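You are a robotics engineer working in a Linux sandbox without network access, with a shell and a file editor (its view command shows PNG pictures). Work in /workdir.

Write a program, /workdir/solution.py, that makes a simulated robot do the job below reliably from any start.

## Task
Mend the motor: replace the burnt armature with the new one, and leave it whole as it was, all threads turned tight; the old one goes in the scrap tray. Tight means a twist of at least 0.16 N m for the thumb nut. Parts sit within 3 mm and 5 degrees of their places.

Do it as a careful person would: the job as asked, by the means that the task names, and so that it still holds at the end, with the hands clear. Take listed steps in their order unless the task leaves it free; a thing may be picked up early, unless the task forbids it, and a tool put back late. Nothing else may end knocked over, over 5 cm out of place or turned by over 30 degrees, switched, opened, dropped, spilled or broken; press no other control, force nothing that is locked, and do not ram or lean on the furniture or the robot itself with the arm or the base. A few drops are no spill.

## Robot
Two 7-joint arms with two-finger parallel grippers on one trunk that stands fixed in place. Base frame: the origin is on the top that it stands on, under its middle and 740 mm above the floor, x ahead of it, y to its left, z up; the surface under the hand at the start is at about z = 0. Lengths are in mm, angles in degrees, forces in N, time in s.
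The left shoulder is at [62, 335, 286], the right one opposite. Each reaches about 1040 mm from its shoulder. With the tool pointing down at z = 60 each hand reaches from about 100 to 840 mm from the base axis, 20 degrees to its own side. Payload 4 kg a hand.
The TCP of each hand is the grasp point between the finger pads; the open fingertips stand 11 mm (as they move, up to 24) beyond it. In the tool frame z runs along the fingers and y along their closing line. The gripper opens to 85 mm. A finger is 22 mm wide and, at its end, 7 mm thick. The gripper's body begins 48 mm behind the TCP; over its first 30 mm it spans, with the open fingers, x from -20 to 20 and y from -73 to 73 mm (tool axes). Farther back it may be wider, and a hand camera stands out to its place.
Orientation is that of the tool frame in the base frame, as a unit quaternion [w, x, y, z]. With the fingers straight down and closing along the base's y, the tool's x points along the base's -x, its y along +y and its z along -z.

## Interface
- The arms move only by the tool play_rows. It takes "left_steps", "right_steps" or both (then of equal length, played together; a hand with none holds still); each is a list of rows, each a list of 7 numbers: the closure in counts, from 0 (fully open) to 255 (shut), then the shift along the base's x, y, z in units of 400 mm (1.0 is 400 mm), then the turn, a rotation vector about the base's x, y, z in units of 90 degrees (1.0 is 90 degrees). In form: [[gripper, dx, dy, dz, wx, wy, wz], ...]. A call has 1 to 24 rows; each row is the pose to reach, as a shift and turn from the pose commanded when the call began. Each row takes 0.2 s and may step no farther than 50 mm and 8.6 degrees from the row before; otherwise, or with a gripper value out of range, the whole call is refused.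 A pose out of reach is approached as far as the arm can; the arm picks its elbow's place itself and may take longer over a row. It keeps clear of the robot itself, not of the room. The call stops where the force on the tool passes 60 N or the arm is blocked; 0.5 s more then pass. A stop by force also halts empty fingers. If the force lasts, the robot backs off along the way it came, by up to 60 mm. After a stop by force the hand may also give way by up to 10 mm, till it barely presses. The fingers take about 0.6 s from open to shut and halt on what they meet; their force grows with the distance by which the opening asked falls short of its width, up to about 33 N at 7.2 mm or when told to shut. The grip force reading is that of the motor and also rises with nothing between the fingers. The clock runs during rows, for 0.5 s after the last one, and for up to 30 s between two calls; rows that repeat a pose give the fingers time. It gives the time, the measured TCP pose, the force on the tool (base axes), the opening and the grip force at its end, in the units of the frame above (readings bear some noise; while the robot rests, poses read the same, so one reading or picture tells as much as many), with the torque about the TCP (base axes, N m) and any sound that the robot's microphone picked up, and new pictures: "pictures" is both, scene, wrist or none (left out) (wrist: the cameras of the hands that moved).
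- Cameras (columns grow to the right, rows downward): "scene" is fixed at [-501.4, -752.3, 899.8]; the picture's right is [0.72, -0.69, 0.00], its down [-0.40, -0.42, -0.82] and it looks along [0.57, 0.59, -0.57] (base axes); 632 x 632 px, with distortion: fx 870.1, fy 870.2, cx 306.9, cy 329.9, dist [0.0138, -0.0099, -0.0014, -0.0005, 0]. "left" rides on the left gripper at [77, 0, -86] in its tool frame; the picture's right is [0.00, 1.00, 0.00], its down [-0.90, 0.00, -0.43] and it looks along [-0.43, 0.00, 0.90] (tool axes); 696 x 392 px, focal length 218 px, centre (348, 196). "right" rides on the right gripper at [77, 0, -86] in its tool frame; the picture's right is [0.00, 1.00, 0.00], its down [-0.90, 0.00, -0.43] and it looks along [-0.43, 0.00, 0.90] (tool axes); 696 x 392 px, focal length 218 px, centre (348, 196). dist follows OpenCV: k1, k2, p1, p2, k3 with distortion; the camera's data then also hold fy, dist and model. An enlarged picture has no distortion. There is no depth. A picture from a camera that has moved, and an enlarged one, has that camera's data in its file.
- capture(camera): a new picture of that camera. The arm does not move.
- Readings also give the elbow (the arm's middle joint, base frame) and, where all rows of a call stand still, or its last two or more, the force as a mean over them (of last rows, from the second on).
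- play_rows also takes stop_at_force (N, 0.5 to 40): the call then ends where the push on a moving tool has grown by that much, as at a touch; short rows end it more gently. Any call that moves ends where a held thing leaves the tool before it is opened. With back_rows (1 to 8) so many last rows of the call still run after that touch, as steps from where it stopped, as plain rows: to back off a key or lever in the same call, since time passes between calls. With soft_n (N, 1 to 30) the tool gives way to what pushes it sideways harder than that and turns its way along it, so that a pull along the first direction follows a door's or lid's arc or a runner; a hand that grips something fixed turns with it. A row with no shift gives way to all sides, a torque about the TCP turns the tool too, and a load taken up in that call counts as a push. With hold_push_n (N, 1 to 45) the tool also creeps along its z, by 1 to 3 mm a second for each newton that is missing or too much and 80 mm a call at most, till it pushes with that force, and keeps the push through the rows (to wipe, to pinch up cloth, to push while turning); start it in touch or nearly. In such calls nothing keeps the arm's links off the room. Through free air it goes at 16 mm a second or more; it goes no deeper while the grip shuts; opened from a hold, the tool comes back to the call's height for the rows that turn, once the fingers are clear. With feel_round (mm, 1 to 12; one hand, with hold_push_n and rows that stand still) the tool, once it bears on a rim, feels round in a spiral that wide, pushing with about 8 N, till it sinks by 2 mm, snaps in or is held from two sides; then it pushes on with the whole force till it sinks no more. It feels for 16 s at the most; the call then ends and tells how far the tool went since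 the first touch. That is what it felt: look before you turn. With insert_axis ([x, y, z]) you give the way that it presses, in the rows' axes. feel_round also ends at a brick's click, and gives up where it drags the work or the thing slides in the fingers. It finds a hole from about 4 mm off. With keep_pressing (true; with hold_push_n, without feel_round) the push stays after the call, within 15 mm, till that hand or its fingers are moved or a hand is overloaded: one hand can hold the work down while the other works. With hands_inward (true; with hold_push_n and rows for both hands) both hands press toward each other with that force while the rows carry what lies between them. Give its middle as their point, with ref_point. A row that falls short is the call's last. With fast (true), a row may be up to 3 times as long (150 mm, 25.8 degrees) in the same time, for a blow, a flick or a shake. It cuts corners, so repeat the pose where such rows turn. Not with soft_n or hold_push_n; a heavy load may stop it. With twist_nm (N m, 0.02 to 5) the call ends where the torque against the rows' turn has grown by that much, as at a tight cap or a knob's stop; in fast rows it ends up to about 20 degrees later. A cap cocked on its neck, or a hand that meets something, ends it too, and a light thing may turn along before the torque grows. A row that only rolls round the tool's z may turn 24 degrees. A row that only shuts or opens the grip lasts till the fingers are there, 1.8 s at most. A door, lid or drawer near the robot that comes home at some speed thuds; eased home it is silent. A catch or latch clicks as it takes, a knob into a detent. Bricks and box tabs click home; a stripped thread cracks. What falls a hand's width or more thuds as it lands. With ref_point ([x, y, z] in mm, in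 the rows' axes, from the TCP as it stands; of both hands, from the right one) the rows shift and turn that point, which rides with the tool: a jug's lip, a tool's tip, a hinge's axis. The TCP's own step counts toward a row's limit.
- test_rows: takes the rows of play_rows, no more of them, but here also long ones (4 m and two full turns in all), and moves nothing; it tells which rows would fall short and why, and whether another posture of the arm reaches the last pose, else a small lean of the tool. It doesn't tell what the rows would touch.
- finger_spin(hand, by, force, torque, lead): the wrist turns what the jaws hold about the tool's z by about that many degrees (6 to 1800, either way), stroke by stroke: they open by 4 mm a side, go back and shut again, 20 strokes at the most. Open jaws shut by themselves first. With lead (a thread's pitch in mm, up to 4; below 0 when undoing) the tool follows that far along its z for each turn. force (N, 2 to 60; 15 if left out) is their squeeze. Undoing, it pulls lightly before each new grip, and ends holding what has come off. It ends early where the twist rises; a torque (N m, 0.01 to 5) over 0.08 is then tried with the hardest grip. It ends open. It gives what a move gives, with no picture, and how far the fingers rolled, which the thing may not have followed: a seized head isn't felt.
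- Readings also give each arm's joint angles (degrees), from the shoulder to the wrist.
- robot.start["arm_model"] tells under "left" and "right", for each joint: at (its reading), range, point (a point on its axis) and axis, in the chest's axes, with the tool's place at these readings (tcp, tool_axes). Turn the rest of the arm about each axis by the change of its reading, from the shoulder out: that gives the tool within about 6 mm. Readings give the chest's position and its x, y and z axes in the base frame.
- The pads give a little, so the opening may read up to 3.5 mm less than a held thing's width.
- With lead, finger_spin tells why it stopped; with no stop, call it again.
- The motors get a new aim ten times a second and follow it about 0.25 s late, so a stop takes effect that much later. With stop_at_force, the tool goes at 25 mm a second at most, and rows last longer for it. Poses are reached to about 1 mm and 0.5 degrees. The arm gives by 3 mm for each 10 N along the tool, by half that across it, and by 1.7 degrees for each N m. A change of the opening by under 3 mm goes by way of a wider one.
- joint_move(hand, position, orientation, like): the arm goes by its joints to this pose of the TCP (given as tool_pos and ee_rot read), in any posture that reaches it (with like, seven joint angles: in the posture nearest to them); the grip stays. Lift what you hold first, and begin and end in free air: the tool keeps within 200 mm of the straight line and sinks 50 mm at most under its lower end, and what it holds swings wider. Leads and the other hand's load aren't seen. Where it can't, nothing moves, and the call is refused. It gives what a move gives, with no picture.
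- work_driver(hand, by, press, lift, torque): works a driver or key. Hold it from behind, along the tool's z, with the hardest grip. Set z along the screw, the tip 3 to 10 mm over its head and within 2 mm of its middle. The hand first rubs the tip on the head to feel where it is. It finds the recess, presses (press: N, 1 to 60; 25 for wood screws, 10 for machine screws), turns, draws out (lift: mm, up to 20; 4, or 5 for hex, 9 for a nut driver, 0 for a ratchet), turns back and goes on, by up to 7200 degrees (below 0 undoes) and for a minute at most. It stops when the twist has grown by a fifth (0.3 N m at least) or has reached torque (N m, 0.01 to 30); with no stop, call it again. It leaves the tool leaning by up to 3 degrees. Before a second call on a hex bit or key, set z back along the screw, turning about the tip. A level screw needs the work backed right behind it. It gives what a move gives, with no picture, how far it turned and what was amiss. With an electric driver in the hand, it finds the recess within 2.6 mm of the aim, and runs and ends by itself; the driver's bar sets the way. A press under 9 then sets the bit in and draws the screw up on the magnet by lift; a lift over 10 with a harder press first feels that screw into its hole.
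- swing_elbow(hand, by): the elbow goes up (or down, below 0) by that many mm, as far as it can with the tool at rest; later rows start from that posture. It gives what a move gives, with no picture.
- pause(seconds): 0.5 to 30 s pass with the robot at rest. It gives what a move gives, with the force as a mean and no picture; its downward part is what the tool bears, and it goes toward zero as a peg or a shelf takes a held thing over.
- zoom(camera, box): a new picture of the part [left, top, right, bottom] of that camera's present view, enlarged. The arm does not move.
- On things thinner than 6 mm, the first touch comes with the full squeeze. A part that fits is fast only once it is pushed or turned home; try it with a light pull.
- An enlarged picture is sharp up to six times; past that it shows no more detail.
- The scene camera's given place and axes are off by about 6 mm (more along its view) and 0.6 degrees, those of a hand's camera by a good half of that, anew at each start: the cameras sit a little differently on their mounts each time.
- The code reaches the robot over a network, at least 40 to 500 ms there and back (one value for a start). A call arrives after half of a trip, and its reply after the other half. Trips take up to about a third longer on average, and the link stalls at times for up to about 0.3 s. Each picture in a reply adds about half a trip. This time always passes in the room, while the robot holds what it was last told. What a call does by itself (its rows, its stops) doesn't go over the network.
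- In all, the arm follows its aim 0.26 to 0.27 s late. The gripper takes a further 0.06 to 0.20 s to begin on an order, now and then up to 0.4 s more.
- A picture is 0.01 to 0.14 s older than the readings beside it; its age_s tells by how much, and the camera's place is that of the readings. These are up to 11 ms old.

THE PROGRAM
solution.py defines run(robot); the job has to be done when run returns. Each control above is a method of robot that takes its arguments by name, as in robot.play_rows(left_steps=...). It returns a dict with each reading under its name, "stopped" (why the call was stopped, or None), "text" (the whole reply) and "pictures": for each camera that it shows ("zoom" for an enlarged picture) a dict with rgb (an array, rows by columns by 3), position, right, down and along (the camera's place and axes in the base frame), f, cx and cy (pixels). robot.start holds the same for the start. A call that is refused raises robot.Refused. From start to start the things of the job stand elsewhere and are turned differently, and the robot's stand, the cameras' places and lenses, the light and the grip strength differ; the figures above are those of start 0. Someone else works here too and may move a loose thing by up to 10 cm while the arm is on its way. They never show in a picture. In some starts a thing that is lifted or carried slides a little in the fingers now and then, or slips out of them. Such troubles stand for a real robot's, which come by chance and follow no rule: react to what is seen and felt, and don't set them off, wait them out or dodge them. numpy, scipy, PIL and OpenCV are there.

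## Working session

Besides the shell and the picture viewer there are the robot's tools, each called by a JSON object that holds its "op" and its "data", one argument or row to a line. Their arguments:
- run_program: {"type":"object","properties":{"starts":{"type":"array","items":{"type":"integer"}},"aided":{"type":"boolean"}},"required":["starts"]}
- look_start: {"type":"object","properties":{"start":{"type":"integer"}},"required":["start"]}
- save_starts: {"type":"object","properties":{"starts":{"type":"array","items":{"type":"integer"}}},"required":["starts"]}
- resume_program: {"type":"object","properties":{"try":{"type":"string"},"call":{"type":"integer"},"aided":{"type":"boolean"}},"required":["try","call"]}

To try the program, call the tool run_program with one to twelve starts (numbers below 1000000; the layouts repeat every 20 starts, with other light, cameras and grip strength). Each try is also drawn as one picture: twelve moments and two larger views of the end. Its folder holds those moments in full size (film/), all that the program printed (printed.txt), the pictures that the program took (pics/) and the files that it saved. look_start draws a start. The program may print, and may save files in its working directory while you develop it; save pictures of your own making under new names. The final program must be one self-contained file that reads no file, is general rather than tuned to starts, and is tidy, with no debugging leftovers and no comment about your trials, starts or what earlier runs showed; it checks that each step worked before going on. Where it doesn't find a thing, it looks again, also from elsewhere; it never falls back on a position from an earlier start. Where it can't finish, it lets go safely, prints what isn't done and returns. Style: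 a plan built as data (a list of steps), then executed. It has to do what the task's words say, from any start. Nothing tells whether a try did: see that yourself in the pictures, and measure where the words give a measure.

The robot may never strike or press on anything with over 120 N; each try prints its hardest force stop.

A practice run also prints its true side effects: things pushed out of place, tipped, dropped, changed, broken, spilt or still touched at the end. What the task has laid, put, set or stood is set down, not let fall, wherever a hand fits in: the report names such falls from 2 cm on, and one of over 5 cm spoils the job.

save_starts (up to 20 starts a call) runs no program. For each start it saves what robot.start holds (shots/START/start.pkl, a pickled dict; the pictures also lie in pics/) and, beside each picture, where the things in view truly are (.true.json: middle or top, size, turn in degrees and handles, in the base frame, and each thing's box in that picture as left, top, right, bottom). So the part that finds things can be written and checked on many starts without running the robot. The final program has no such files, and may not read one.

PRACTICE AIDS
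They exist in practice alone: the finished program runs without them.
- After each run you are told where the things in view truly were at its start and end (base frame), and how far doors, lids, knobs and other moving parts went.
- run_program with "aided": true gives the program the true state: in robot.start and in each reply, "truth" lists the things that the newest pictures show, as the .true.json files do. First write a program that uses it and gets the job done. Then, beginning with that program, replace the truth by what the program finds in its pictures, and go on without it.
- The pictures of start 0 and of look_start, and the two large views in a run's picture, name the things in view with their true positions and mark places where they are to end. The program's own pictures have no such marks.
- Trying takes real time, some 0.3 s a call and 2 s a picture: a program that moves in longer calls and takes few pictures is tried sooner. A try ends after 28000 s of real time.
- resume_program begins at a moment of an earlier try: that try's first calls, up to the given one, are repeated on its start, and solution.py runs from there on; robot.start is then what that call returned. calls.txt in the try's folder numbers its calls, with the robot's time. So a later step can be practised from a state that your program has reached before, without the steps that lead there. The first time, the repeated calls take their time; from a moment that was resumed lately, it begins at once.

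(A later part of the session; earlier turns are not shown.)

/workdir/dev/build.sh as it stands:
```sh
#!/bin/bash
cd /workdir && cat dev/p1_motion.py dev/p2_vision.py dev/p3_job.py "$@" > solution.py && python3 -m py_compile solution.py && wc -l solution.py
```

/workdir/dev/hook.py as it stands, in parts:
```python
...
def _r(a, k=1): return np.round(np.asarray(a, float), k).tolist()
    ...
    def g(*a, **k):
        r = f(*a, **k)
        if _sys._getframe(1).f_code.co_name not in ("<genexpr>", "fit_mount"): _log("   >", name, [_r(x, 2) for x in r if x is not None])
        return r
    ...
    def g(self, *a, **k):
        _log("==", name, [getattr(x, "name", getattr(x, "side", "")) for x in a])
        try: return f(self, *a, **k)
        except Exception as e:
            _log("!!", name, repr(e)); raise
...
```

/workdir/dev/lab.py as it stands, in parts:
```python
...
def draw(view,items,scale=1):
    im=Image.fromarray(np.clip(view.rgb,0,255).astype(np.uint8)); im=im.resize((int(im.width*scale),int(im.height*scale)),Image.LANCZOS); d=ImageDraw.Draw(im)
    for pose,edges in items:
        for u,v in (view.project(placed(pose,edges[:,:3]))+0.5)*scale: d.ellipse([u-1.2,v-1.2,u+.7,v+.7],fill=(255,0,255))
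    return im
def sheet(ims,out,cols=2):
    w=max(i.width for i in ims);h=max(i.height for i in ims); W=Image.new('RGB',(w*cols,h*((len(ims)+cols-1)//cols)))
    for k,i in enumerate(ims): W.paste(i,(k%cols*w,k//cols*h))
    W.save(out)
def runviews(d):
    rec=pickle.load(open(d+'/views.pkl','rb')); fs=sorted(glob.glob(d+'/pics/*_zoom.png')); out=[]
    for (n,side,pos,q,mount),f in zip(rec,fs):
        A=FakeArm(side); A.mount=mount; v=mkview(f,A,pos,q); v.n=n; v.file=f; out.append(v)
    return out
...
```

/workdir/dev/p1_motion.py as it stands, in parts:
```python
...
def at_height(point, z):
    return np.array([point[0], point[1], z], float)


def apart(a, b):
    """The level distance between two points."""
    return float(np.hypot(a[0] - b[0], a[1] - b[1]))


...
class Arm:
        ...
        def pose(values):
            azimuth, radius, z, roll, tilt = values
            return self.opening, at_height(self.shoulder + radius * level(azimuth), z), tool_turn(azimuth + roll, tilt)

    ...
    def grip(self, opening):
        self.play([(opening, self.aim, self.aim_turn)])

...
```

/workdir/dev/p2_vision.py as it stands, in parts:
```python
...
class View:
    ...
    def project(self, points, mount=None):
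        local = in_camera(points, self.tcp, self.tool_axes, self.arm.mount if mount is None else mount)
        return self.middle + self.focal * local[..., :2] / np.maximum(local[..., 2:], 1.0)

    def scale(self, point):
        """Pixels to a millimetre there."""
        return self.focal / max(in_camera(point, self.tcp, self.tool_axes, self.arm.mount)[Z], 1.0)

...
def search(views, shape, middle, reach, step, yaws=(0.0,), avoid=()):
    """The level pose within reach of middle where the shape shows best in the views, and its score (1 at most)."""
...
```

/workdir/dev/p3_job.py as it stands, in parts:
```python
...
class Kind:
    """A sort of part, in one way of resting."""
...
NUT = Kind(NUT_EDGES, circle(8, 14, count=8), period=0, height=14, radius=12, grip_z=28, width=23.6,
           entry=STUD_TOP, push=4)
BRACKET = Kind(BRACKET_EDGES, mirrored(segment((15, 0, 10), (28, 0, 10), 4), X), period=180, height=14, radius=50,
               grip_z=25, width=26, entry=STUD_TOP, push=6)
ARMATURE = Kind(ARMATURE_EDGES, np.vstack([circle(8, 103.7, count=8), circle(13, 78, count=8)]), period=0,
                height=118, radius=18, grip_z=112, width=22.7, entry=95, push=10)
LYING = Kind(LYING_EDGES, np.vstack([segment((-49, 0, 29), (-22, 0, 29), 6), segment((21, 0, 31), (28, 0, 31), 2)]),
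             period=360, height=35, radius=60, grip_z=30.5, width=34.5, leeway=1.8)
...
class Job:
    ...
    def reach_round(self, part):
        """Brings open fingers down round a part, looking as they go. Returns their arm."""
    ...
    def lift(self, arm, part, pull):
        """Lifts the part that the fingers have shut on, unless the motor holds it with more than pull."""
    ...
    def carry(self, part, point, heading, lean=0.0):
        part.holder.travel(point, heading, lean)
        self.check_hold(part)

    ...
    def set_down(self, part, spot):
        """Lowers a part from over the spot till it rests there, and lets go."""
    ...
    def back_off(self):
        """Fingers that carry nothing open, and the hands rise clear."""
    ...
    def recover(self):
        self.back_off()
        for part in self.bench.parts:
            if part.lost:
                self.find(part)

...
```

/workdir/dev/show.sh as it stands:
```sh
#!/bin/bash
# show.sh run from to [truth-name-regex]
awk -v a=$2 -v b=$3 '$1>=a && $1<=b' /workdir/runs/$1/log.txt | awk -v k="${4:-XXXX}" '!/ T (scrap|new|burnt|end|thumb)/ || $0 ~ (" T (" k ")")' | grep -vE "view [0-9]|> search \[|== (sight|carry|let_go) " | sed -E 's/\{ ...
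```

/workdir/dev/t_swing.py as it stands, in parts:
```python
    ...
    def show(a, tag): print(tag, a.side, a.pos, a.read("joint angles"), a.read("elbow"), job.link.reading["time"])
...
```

```bash
cd /workdir
cat > dev/s.sh <<'EOF'
#!/bin/bash
# s.sh run from to truth-regex : compact log
W=220 /workdir/dev/show.sh $1 $2 $3 "$4" | sed -E 's/ J \[[^]]*\]//; s/ T \[[^]]*\]//' | awk '{ if ($0 ~ / T (new|thumb|end|burnt|scrap)/) { k=$5 $6 $7 $8 $9 $10; if (k in seen) next; seen[k]=1 }; print }' | grep -vE "== (take|reach_round|approach|back_off) " | awk '{ if ($0 ~ /!!/) { if (e) next; e=1 } else e=0; print }' | cut -c1-${C:-150}
EOF
chmod +x dev/s.sh; n=$(grep -m1 "left the tool" runs/026_start66/log.txt | awk '{print $1}'); grep -n "left the tool" runs/026_start66/log.txt | cut -c1-20; n=$(grep "left the tool" runs/026_start66/log.txt | tail -1 | awk '{print $1}'); dev/s.sh 026_start66 $((n-12)) $((n+3)) "end"; echo; n=$(grep "SLIP ('end" runs/026_start60/log.txt | tail -1 | awk '{print $1}'); dev/s.sh 026_start60 $((n-3)) $((n+22)) "end"
```

```text
1867: 248  567.5    
 236 554.9 r 7 [199, 90.4, 191.7] F [-0.8, -0.6, 0.5] gap 35.1 0.0 
 236 554.9 T end bracket [336, 160, 7] -123.0 0
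 236 554.9 == check_seat ['right', 'new armature']
 237 554.9 > refine [[200.5, 90, 16, 90.36], 0.93]
 237 554.9 == seat ['end bracket']
 238 557.0 r 6 [335.6, 160.1, 189.2] F [-0.2, -0.3, -1] gap 42.2 0.1 
 239 557.0 > refine [[336.6, 159.16, 0, 57.16], 0.96]
 240 559.2 r 6 [336.4, 162.3, 45.2] F [0, 1.1, 1.1] gap 42.2 0.1 
 241 560.1 r 1 [336.6, 158.6, 45.2] F [-0.2, 0.3, 0] gap 42.2 0.1 
 242 560.1 > refine [[335.5, 159.96, 0, 57.24], 0.94]
 243 562.2 r 6 6.0 [336.8, 156.4, 25.4] F [-0.2, 0.3, -0.5] gap 42.2 0.1 
 244 562.2 > refine [[335.42, 159.75, 0, 57.24], 0.9]
 245 563.3 r 1 [335.4, 159.8, 25.4] F [-0.3, -0.1, 0.4] gap 42.2 0.1 
 246 564.3 r 1 [335.4, 159.8, 25.2] F [0.6, 0.1, 0.6] gap 30.3 0.1 
 247 565.4 r 1 [335.5, 159.8, 25.2] F [1.3, -1, 0.9] gap 25.9 44.2 
 247 565.4 == lift ['right', 'end bracket', '']
 248 567.5 r 7 [335.1, 159.7, 168.6] F [0, -0.9, 1.7] gap 0.4 34.7 stopped in row 7 (right hand): the held thing left the tool; the commanded pose is 
 248 567.5 T end bracket [332, 159, 13] -124.0 90
 248 567.5 !! lift Setback('what the right hand held has slipped out')
 248 567.5 == recover []
 249 568.8 r 1 [335.1, 159.4, 166.5] F [0.2, 0.3, 0.6] gap 34.8 0.1 
 250 570.0 r 3 [334.3, 159.6, 188.4] F [0, 1, -0.6] gap 34.8 0.1 
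 250 570.0 == find ['end bracket']
 251 571.5 r 3 [336.6, 157.8, 298.5] F [0.3, 0.1, 0.1] gap 34.8 0.1 

 277 615.6 r 5 [201.3, -59.3, 187.4] F [0.2, -0.2, -0.1] gap 25.9 41.6 
 277 615.6 T end bracket [202, -59, 169] -90.0 0
 277 615.6 == sight_in_hand ['end bracket']
 278 615.6 T end bracket [202, -59, 170] -90.0 0
 278 615.6 > refine [[200.95, -59.07, 162.24, 90.12], 0.83]
 278 615.6 > refine [[200.95, -59.04, 162.3, 90.13], 0.84]
 279 616.6 r 1 [201.6, -60.3, 186.3] F [-0.4, 0.2, -0.3] gap 25.9 41.4 
 279 616.6 T end bracket [201, -60, 168] -90.0 0
 280 618.0 r 4 4.0 [200.6, -59.9, 172.4] F [-0.1, 0.3, -0.6] gap 25.9 42.1 
 280 618.0 T end bracket [201, -60, 154] -90.0 0
 280 618.0 ## SLIP ('end bracket', np.False_) [200.6, -59.9, 157.1]
 281 620.3 r 10 6 [199.4, -59.6, 152.3] F [0.4, -0.6, 1.2] gap 25.9 41.9 stopped in row 9 (right hand): the force on the tool changed by as much as wa
 281 620.3 T end bracket [199, -61, 129] -90.0 1
 282 639.4 r 2 {'hold_push_n': 8, 'feel_round': 4.0} [200.6, -58, 151.7] F [-5.9, -12.9, 11.2] gap 25.9 42.2 ['the right tool went since the first tou
 282 639.4 T end bracket [201, -59, 129] -90.0 0
 282 639.4 !! seat Setback('the end bracket did not go down to its seat')
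 282 639.4 == recover []
 283 640.8 r 4 [202.4, -52.6, 185.3] F [0.2, 0, -0.7] gap 25.9 42.2 
 283 640.8 T end bracket [203, -53, 163] -90.0 1
 283 640.8 == seat ['end bracket']
 283 640.8 == lay_aside ['end bracket']
 283 640.8 == roomy_heading ['right', 'end bracket', '', '', '']
 284 643.4 r 10 [344.5, -287.8, 184.3] F [1.1, 0.1, 0.3] gap 0.0 30.1 ['heard: thud']
 284 643.4 T end bracket [308, -269, 8] -76.0 172
 284 643.4 !! carry Setback('the end bracket has slipped out of the fingers')
 284 643.4 == recover []
 285 644.6 r 1 [344.5, -287.6, 184.2] F [0.7, 0.1, -0.3] gap 34.7 0.1 
 285 644.6 T end bracket [306, -270, 7] -77.0 180
 286 645.4 r 1 [343.9, -287.1, 188.5] F [0.1, 0.4, 0.4] gap 34.7 0.0 
 286 645.4 == find ['end bracket']
 287 646.6 r 3 [343.9, -287.9, 298.4] F [-0.6, 0.1, -0.2] gap 34.7 0.2 
 288 649.2 r 10 [202.3, -54.6, 300.1] F [0, 0.3, -0.1] gap 34.7 0.2 
 289 649.2 > refine [[201.96, -55.81, 122, 89.67], 0.32]
 290 650.5 r 3 [201.6, -56, 379.2] F [-0.4, -0.1, -0.3] gap 34.7 0.1 
 291 653.4 joint r 0 [464.1, -401.6, 379.6] F [0.3, 0.1, -0.1] gap 34.7 0.1 
 292 655.8 r 9 [309.6, -250.2, 341.7] F [-0.5, 0.4, 0] gap 34.7 0.0 
 294 658.1 r 8 [254, -49.8, 337.3] F [0.5, -0.4, -0.3] gap 34.7 0.0 
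 296 660.3 r 7 [254.4, 150.5, 340.4] F [0.4, 0.1, -0.2] gap 34.7 0.1 
 298 668.8 r 18 [349.4, -260.6, 300.2] F [0.1, 1, -1.2] gap 34.7 0.0 
 299 668.8 > refine [[304.53, -269.32, 0, 102.79], 0.44]
 300 673.8 r 21 [163.2, 179, 299.9] F [0, 0.4, -0.8] gap 34.7 0.1 
 301 673.8 > refine [[200.97, 327.36, 0, 121.56], 0.11]
 302 677.3 r 14 [228.9, 191.4, 340.2] F [-0.2, -0.4, 0.2] gap 34.7 0.0 
```

```bash
cd /workdir && cat > /tmp/h.py <<'EOF'
import sys; sys.path.insert(0,'/workdir/dev')
from lab import *
def best(run,pt,after):
    out=[]
    for v in runviews('/workdir/runs/'+run):
        if v.n<after: continue
        u=v.project(np.array(pt,float)); h,w=v.rgb.shape[:2]
        if 60<u[0]<w-60 and 40<u[1]<h-40: out.append((v.scale(np.array(pt,float)),v))
    return max(out,key=lambda t:t[0])[1]
ims=[]
for run,pt,after in (('026_start60',(306,-270,7),285),('026_start66',(332,159,13),249),('026_start65',(398,82,13),150),('026_start71',(199,-93,146),80),('026_start67',(200,42,140),230),('026_start62',(266,1,7),330)):
    v=best(run,pt,after); print(run,v.n,v.scale(np.array(pt,float)))
    ims.append(draw(v,[],0.75))
sheet(ims,'/tmp/h.png',3)
EOF
python3 /tmp/h.py
```

```text
026_start60 335 2.944033553280054
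026_start66 292 2.8063789391169354
026_start65 255 2.891617456674995
026_start71 127 6.447580435354783
026_start67 300 6.965549040581511
026_start62 339 3.255493340696664
```

View /tmp/h.png

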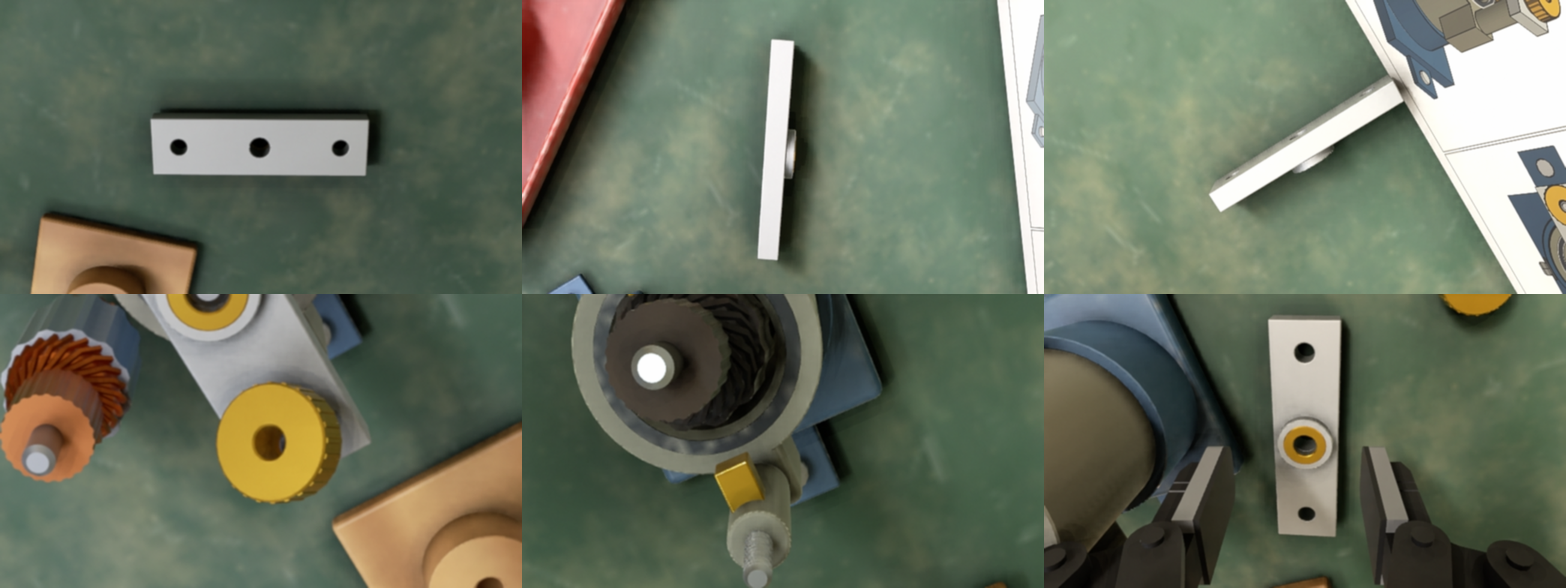

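```bash
cd /workdir && cat > dev/t_carry.py <<'EOF'

def _cycles(job, robot):
    b = job.bench; parts = [*b.nuts, b.bracket, b.new]; lifts = 0
    for k in range(9):
        for part in list(parts):
            try:
                t0 = None; start = part.pose.copy()
                arm = job.reach_round(part); arm.grip(0); t0 = _ST["t"]; lifts += 1
                job.lift(arm, part, 15.0)
                job.carry(part, at_height(start + [-30, 50, 0, 0], part.carry_z), arm.heading)
                job.carry(part, at_height(start, part.carry_z), arm.heading)
                job.set_down(part, at_height(start, 0))
            except Setback as e:
                t1 = _ST["t"]; robot.pause(seconds=1.0)
                tr = robot.capture(camera=arm.side).get("truth", []) + robot.capture(camera="scene").get("truth", [])
                nm = "nut" if "nut" in part.name else part.name
                got = sorted({(tuple(int(v) for v in t["centre"]), t["tilt"]) for t in tr if nm in t["name"] and "centre" in t}, key=lambda g: apart(g[0], start))
                print(lifts, part.name, str(e)[-22:], t0 and round(t1 - t0, 1), _r(start[:2], 0), got[:1])
                job.back_off()
                if not got or got[0][1] > 5: parts.remove(part); part.lost = False; part.pose = None; continue
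                try: job.recover()
                except Setback: parts.remove(part); part.lost = False; part.pose = None
    print("lifts", lifts)
_plan0 = Job.plan
def _plan(self):
    p = _plan0(self); i = [e[0] for e in p].index("look at the new armature again")
    return p[:i] + [("cycles", _cycles, self, self.link.robot)]
Job.plan = _plan
EOF
dev/build.sh dev/hook.py dev/t_carry.py
```

```text
1295 solution.py
```

{"op": "run_program", "data": {
  "starts": [69,66,40,42],
  "aided": true
}}

```text
start 69: the program ran to its end; ended at 1277 s after 588 calls; force stops 0; side effects: none; picture: runs/027_start69/film.png
truly, at the start (base frame, mm): new armature middle [272.0, -138.0, 59.0], turned -86.0 degrees; end bracket middle [200.0, -60.0, 129.0], turned -90.0 degrees; thumb nut middle [200.0, -24.0, 139.0], turned -90.0 degrees; thumb nut middle [200.0, -96.0, 139.0], turned -90.0 degrees; burnt armature middle [200.0, -60.0, 75.0], turned -90.0 degrees; scrap tray top [210.0, 120.0, 4.0], turned -115.0 degrees; motor leaflet middle [470.0, -173.0, 133.0], turned -89.0 degrees; wooden armature block middle [210.0, -215.0, 14.0], turned -90.0 degrees; drill motor middle [350.0, 305.0, 53.0], turned 90.0 degrees; scrap tray middle [210.0, 120.0, 14.0], turned -115.0 degrees; planet carrier middle [270.0, 265.0, 28.0], turned 140.0 degrees
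truly, at the end (base frame, mm): new armature middle [334.0, -86.0, 17.0], turned -134.0 degrees; end bracket middle [312.0, -12.0, 7.0], turned -21.0 degrees; thumb nut middle [320.0, 57.0, 7.0], turned 101.0 degrees; thumb nut middle [492.0, 131.0, 12.0], turned 17.0 degrees; burnt armature middle [200.0, -60.0, 75.0], turned -90.0 degrees; scrap tray top [210.0, 120.0, 4.0], turned -115.0 degrees; motor leaflet middle [470.0, -173.0, 133.0], turned -89.0 degrees; scrap tray middle [210.0, 120.0, 14.0], turned -115.0 degrees; wooden armature block middle [210.0, -215.0, 14.0], turned -90.0 degrees; gearbox leaflet middle [549.0, 480.0, 133.0], turned -90.0 degrees; planet carrier middle [270.0, 265.0, 28.0], turned 140.0 degrees; planet carrier middle [190.0, 265.0, 28.0], turned 115.0 degrees; drill motor middle [350.0, 305.0, 53.0], turned 90.0 degrees; wooden parts board middle [270.0, 305.0, 28.0], turned -90.0 degrees; thrust washer middle [270.0, 345.0, 27.0], turned 90.0 degrees; output spindle middle [190.0, 345.0, 43.0], turned 90.0 degrees
lay the first nut aside: the first nut has slipped out of the fingers
9 first nut d held has slipped out 2.6 [346.0, 100.0] [((351, 146, 7), 0)]
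13 end bracket ing at the end bracket None [311.0, -14.0] [((311, -13, 7), 0)]
13 new armature re is not where it was None [272.0, -138.0] [((331, -78, 17), 90)]
14 end bracket ing at the end bracket None [311.0, -13.0] [((311, -13, 7), 0)]
15 end bracket ing at the end bracket None [311.0, -13.0] [((311, -13, 7), 0)]
16 end bracket ing at the end bracket None [312.0, -13.0] [((311, -13, 7), 0)]
18 second nut ut is not where it was None [352.0, 145.0] [((320, 57, 7), 0)]
lifts 19
The motor is mended.

start 66: the program ran to its end; ended at 1071 s after 635 calls; force stops 0; side effects: none; picture: runs/027_start66/film.png
truly, at the start (base frame, mm): new armature middle [237.0, -160.0, 59.0], turned 71.0 degrees; end bracket middle [200.0, 90.0, 129.0], turned -90.0 degrees; thumb nut middle [200.0, 126.0, 139.0], turned -90.0 degrees; thumb nut middle [200.0, 54.0, 139.0], turned -90.0 degrees; burnt armature middle [200.0, 90.0, 75.0], turned -90.0 degrees; scrap tray top [230.0, 264.0, 4.0], turned -61.0 degrees; motor leaflet middle [495.0, -24.0, 133.0], turned -106.0 degrees; drill motor middle [350.0, 455.0, 53.0], turned 90.0 degrees; gearbox leaflet middle [548.0, 630.0, 133.0], turned -90.0 degrees; planet carrier middle [270.0, 415.0, 28.0], turned 140.0 degrees; thrust washer middle [270.0, 495.0, 27.0], turned 90.0 degrees; wooden parts board middle [270.0, 455.0, 28.0], turned -90.0 degrees; output spindle middle [190.0, 495.0, 43.0], turned 90.0 degrees; wooden armature block middle [210.0, -65.0, 14.0], turned -90.0 degrees; planet carrier middle [190.0, 415.0, 28.0], turned 115.0 degrees; scrap tray middle [230.0, 264.0, 14.0], turned -61.0 degrees
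truly, at the end (base frame, mm): new armature middle [127.0, -138.0, 17.0], turned -128.0 degrees; end bracket middle [335.0, 161.0, 7.0], turned -119.0 degrees; thumb nut middle [320.0, 12.0, 7.0], turned 25.0 degrees; thumb nut middle [257.0, 29.0, 7.0], turned 66.0 degrees; burnt armature middle [200.0, 90.0, 75.0], turned -90.0 degrees; scrap tray top [230.0, 264.0, 4.0], turned -61.0 degrees; scrap tray middle [230.0, 264.0, 14.0], turned -61.0 degrees; motor leaflet middle [495.0, -24.0, 133.0], turned -106.0 degrees; wooden armature block middle [212.0, -50.0, 14.0], turned -95.0 degrees; planet carrier middle [270.0, 415.0, 28.0], turned 140.0 degrees; drill motor middle [350.0, 455.0, 53.0], turned 90.0 degrees; planet carrier middle [190.0, 415.0, 28.0], turned 115.0 degrees; wooden parts board middle [270.0, 455.0, 28.0], turned -90.0 degrees; thrust washer middle [270.0, 495.0, 27.0], turned 90.0 degrees; gearbox leaflet middle [548.0, 630.0, 133.0], turned -90.0 degrees; output spindle middle [190.0, 495.0, 43.0], turned 90.0 degrees
4 new armature d held has slipped out 2.2 [237.0, -159.0] [((127, -138, 17), 90)]
5 first nut d held has slipped out 1.9 [289.0, -30.0] [((289, -32, 7), 0)]
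20 first nut ped out of the fingers 2.0 [288.0, -31.0] [((319, 11, 7), 0)]
22 first nut ut is not where it was None [258.0, 30.0] [((257, 29, 7), 180)]
lifts 26
The motor is mended.

start 40: the program ran to its end; ended at 1433 s after 740 calls; force stops 0; side effects: none; picture: runs/027_start40/film.png
truly, at the start (base frame, mm): new armature middle [124.0, -171.0, 59.0], turned 141.0 degrees; end bracket middle [200.0, -60.0, 129.0], turned -90.0 degrees; thumb nut middle [200.0, -24.0, 139.0], turned -90.0 degrees; thumb nut middle [200.0, -96.0, 139.0], turned -90.0 degrees; burnt armature middle [200.0, -60.0, 75.0], turned -90.0 degrees; scrap tray top [188.0, 103.0, 4.0], turned 69.0 degrees; motor leaflet middle [511.0, -104.0, 133.0], turned -88.0 degrees; drill motor middle [350.0, 305.0, 53.0], turned 90.0 degrees; planet carrier middle [270.0, 265.0, 28.0], turned 140.0 degrees; scrap tray middle [188.0, 103.0, 14.0], turned 69.0 degrees; planet carrier middle [190.0, 265.0, 28.0], turned 115.0 degrees; wooden parts board middle [270.0, 305.0, 28.0], turned -90.0 degrees; wooden armature block middle [210.0, -215.0, 14.0], turned -90.0 degrees; thrust washer middle [270.0, 345.0, 27.0], turned 90.0 degrees; output spindle middle [190.0, 345.0, 43.0], turned 90.0 degrees
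truly, at the end (base frame, mm): new armature middle [92.0, -104.0, 17.0], turned -13.0 degrees; end bracket middle [325.0, -134.0, 7.0], turned -113.0 degrees; thumb nut middle [379.0, 126.0, 7.0], turned 120.0 degrees; thumb nut middle [340.0, 85.0, 7.0], turned -133.0 degrees; burnt armature middle [200.0, -60.0, 75.0], turned -90.0 degrees; scrap tray top [188.0, 103.0, 4.0], turned 69.0 degrees; motor leaflet middle [511.0, -104.0, 133.0], turned -88.0 degrees; wooden armature block middle [210.0, -215.0, 14.0], turned -90.0 degrees; gearbox leaflet middle [549.0, 480.0, 133.0], turned -90.0 degrees; scrap tray middle [188.0, 103.0, 14.0], turned 69.0 degrees; thrust washer middle [270.0, 345.0, 27.0], turned 90.0 degrees; planet carrier middle [270.0, 265.0, 28.0], turned 140.0 degrees; wooden parts board middle [270.0, 305.0, 28.0], turned -90.0 degrees
lay the second nut aside: what the right hand held has slipped out
4 new armature d held has slipped out 2.2 [124.0, -170.0] [((126, -173, 59), 0)]
4 first nut ut is not where it was None [312.0, 41.0] [((338, 88, 7), 0)]
11 new armature d held has slipped out 2.2 [126.0, -173.0] [((125, -175, 59), 0)]
18 new armature re is not where it was None [125.0, -175.0] [((92, -104, 17), 90)]
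lifts 30
The motor is mended.

start 42: the program ran to its end; ended at 1105 s after 674 calls; force stops 0; side effects: none; picture: runs/027_start42/film.png
truly, at the start (base frame, mm): new armature middle [190.0, -197.0, 59.0], turned 88.0 degrees; end bracket middle [200.0, 40.0, 129.0], turned -90.0 degrees; thumb nut middle [200.0, 76.0, 139.0], turned -90.0 degrees; thumb nut middle [200.0, 4.0, 139.0], turned -90.0 degrees; burnt armature middle [200.0, 40.0, 75.0], turned -90.0 degrees; scrap tray top [286.0, 190.0, 4.0], turned -104.0 degrees; scrap tray middle [286.0, 190.0, 14.0], turned -104.0 degrees; motor leaflet middle [535.0, 35.0, 133.0], turned -98.0 degrees; drill motor middle [350.0, 405.0, 53.0], turned 90.0 degrees; planet carrier middle [270.0, 365.0, 28.0], turned 140.0 degrees; planet carrier middle [190.0, 365.0, 28.0], turned 115.0 degrees; wooden armature block middle [210.0, -115.0, 14.0], turned -90.0 degrees; wooden parts board middle [270.0, 405.0, 28.0], turned -90.0 degrees; thrust washer middle [270.0, 445.0, 27.0], turned 90.0 degrees; output spindle middle [190.0, 445.0, 43.0], turned 90.0 degrees
truly, at the end (base frame, mm): new armature middle [232.0, -265.0, 17.0], turned 31.0 degrees; end bracket middle [315.0, -51.0, 7.0], turned -132.0 degrees; thumb nut middle [306.0, -138.0, 7.0], turned -79.0 degrees; thumb nut middle [344.0, 42.0, 7.0], turned -6.0 degrees; burnt armature middle [200.0, 40.0, 75.0], turned -90.0 degrees; scrap tray top [286.0, 190.0, 4.0], turned -104.0 degrees; wooden armature block middle [210.0, -115.0, 14.0], turned -90.0 degrees; motor leaflet middle [535.0, 35.0, 133.0], turned -98.0 degrees; scrap tray middle [286.0, 190.0, 14.0], turned -104.0 degrees; drill motor middle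 [350.0, 405.0, 53.0], turned 90.0 degrees; gearbox leaflet middle [549.0, 580.0, 133.0], turned -90.0 degrees; planet carrier middle [270.0, 365.0, 28.0], turned 140.0 degrees; thrust washer middle [270.0, 445.0, 27.0], turned 90.0 degrees; wooden parts board middle [270.0, 405.0, 28.0], turned -90.0 degrees; output spindle middle [190.0, 445.0, 43.0], turned 90.0 degrees; planet carrier middle [190.0, 365.0, 28.0], turned 115.0 degrees
7 new armature re is not where it was None [191.0, -197.0] [((232, -265, 17), 90)]
8 first nut ped out of the fingers 1.9 [337.0, 45.0] [((338, 44, 7), 0)]
lifts 28
The motor is mended.
```

```bash
cd /workdir
for r in 69 40 42; do n=$(grep -E "T new armature .* 90$" runs/027_start$r/log.txt | head -1 | awk '{print $1}'); m=$(grep -E "T new armature" runs/027_start$r/log.txt | awk -v n=$n '$1<n' | tail -1 | awk '{print $1}');  echo "## $r first fallen at $n, last seen before $m"; W=200 dev/show.sh 027_start$r $((n-4)) $((n)) "new" | sed -E 's/ J \[[^]]*\]//' | cut -c1-150; done; grep -E "== set_down \['new" -A14 runs/027_start40/log.txt | grep -E "T new|play" | sed -E 's/ J \[[^]]*\]//; s/ +/ /g' | cut -c1-150 | head -24
```

```text
## 69 first fallen at 402, last seen before 401
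 398 934.7 r 2 [272.2, -138.8, 274.1] F [1.1, 0.4, -2.9] T [0.05, 0.01, 0.03] gap 22.4 34.7 
 398 934.7 T new armature [273, -139, 221] -86.0 0
 398 934.7 == set_down ['new armature', '']
 399 936.9 r 6 [272.5, -138.4, 131.6] F [-0.8, -0.5, -2.5] T [0, -0.04, -0.04] gap 22.4 34.8 
 399 936.9 T new armature [273, -139, 79] -86.0 0
 400 941.0 r 19 3.0 [272.5, -138.2, 111.6] F [-0.1, -0.2, -4.3] T [0.03, 0, 0] gap 22.4 34.7 stopped in row 16 (right hand): the force on the tool cha
 400 941.0 T new armature [273, -139, 59] -86.0 0
 401 942.9 r 1 [272.5, -138.3, 111.5] F [-0.2, 0.4, 0.5] T [0.02, 0, -0.01] gap 35.4 0.1 
 401 942.9 T new armature [259, -120, 55] -88.0 23
 402 944.6 r 4 [271.6, -138.4, 190.1] F [1.3, 0.8, -0.8] T [0.01, 0.02, 0.02] gap 35.4 0.2 
 402 944.6 T new armature [330, -77, 17] -147.0 90
 402 944.6 == reach_round ['second nut']
 402 944.6 == approach ['second nut']
## 40 first fallen at 453, last seen before 452
 449 953.2 l 2 [122.9, -175.1, 273.1] F [0.1, -0.5, -3] T [-0.01, 0.02, 0.02] gap 22.4 39.7 
 449 953.2 T new armature [123, -175, 221] 146.0 0
 449 953.2 == set_down ['new armature', '']
 450 955.2 l 6 [124.9, -175.1, 132.4] F [1, -1, -2.7] T [0.02, 0.01, 0.02] gap 22.4 39.8 
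 450 955.2 T new armature [125, -175, 80] 146.0 0
 451 959.2 l 19 3.0 [125.1, -175.1, 111.6] F [-0.6, 0.6, -2.3] T [0.04, -0.02, 0] gap 22.4 39.5 stopped in row 16 (left hand): the force on the tool c
 451 959.2 T new armature [125, -175, 59] 146.0 0
 452 960.7 l 1 [125.1, -175.3, 111.7] F [-0.1, 0.2, 0] T [0, 0, 0] gap 34.9 0.0 
 452 960.7 T new armature [129, -173, 59] 146.0 4
 453 962.3 l 4 [124.3, -174.4, 190.2] F [0.7, -0.4, 0.2] T [0, 0.01, -0.02] gap 34.9 0.1 
 453 962.3 T new armature [109, -108, 17] -13.0 90
 453 962.3 == reach_round ['first nut']
 453 962.3 == approach ['first nut']
## 42 first fallen at 206, last seen before 205
 202 485.1 l 2 [189.6, -198.3, 274] F [0.8, -0.3, -2.6] T [0, -0.04, -0.04] gap 22.5 30.8 
 202 485.1 T new armature [190, -198, 220] 88.0 0
 202 485.1 == set_down ['new armature', '']
 203 486.8 l 6 [191.7, -197.1, 133.6] F [-0.4, -0.7, -3.4] T [0.03, -0.01, -0.01] gap 22.5 31.1 
 203 486.8 T new armature [192, -197, 80] 88.0 0
 204 490.6 l 19 3.0 [191.2, -196.6, 112.9] F [0.2, 0.3, -2.7] T [0.04, -0.03, 0] gap 22.5 30.6 stopped in row 16 (left hand): the force on the tool ch
 204 490.6 T new armature [191, -196, 59] 88.0 0
 205 491.6 l 1 [191.3, -196.7, 113.1] F [1, -0.6, 0.5] T [0.02, 0, 0.01] gap 35.1 0.1 
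 205 491.6 T new armature [197, -203, 59] 88.0 9
 206 493.0 l 4 [189.8, -195.2, 190.8] F [-0.2, 0.4, -0.4] T [-0.02, 0, 0.04] gap 35.1 0.0 
 206 493.0 T new armature [232, -265, 17] 31.0 90
 206 493.0 == reach_round ['first nut']
 206 493.0 == approach ['first nut']
 296 689.4 play_ l 6 [126.0, -173.4, 132.7] F [-0.5, 0.1, -3.3] T [0.02, 0.0, 0.0] gap 22.6 39.4 
 296 689.4 T new armature [126.0, -173.0, 80.0] 148.0 0
 297 693.5 play_ l 19 {'stop_at_force': 3.0} [125.8, -173.0, 111.5] F [0.6, -0.2, -2.5] T [0.0, 0.0, 0.03] gap 22.6 40.0 stopped in row 16 (left hand)
 297 693.5 T new armature [126.0, -172.0, 59.0] 148.0 0
 450 955.2 play_ l 6 [124.9, -175.1, 132.4] F [1.0, -1.0, -2.7] T [0.02, 0.01, 0.02] gap 22.4 39.8 
 450 955.2 T new armature [125.0, -175.0, 80.0] 146.0 0
 451 959.2 play_ l 19 {'stop_at_force': 3.0} [125.1, -175.1, 111.6] F [-0.6, 0.6, -2.3] T [0.04, -0.02, 0.0] gap 22.4 39.5 stopped in row 16 (left han
 451 959.2 T new armature [125.0, -175.0, 59.0] 146.0 0
```

```bash
cd /workdir
cat > /tmp/h.py <<'EOF'
import sys; sys.path.insert(0,'/workdir/dev')
from lab import *
def cands(run,pt,after):
    out=[]
    for v in runviews('/workdir/runs/'+run):
        if v.n<after: continue
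        u=v.project(np.array(pt,float)); h,w=v.rgb.shape[:2]
        if 30<u[0]<w-30 and 30<u[1]<h-30: out.append((v.scale(np.array(pt,float)),v))
    return [v for s,v in sorted(out,key=lambda t:-t[0])]
def crop(v,pt,r=24,S=300):
    u=v.project(np.array(pt,float))+.5; k=v.scale(np.array(pt,float))*r
    return draw(v,[],1).transform((S,S),Image.EXTENT,(u[0]-k,u[1]-k,u[0]+k,u[1]+k),Image.BICUBIC)
ims=[]
import re
for run,pt,pat in (('027_start66',(257,29,7),r'T thumb nut \[257.0, 29.0, 7.0\] \S+ 180'),('027_start69',(492,131,12),r'T thumb nut \[492')):
    after=min(int(l.split()[0]) for l in open(f'/workdir/runs/{run}/log.txt') if re.search(pat,l))
    c=cands(run,pt,after); print(run,after,[(v.n,round(v.scale(np.array(pt,float)),1)) for v in c[:8]])
    ims+=[crop(v,pt) for v in c[:4]]
sheet(ims,'/tmp/h.png',4)
EOF
python3 /tmp/h.py
```

```text
027_start66 489 [(546, np.float64(6.1)), (493, np.float64(4.7)), (503, np.float64(4.5)), (501, np.float64(0.9)), (499, np.float64(0.9)), (497, np.float64(0.8))]
027_start69 306 []
```

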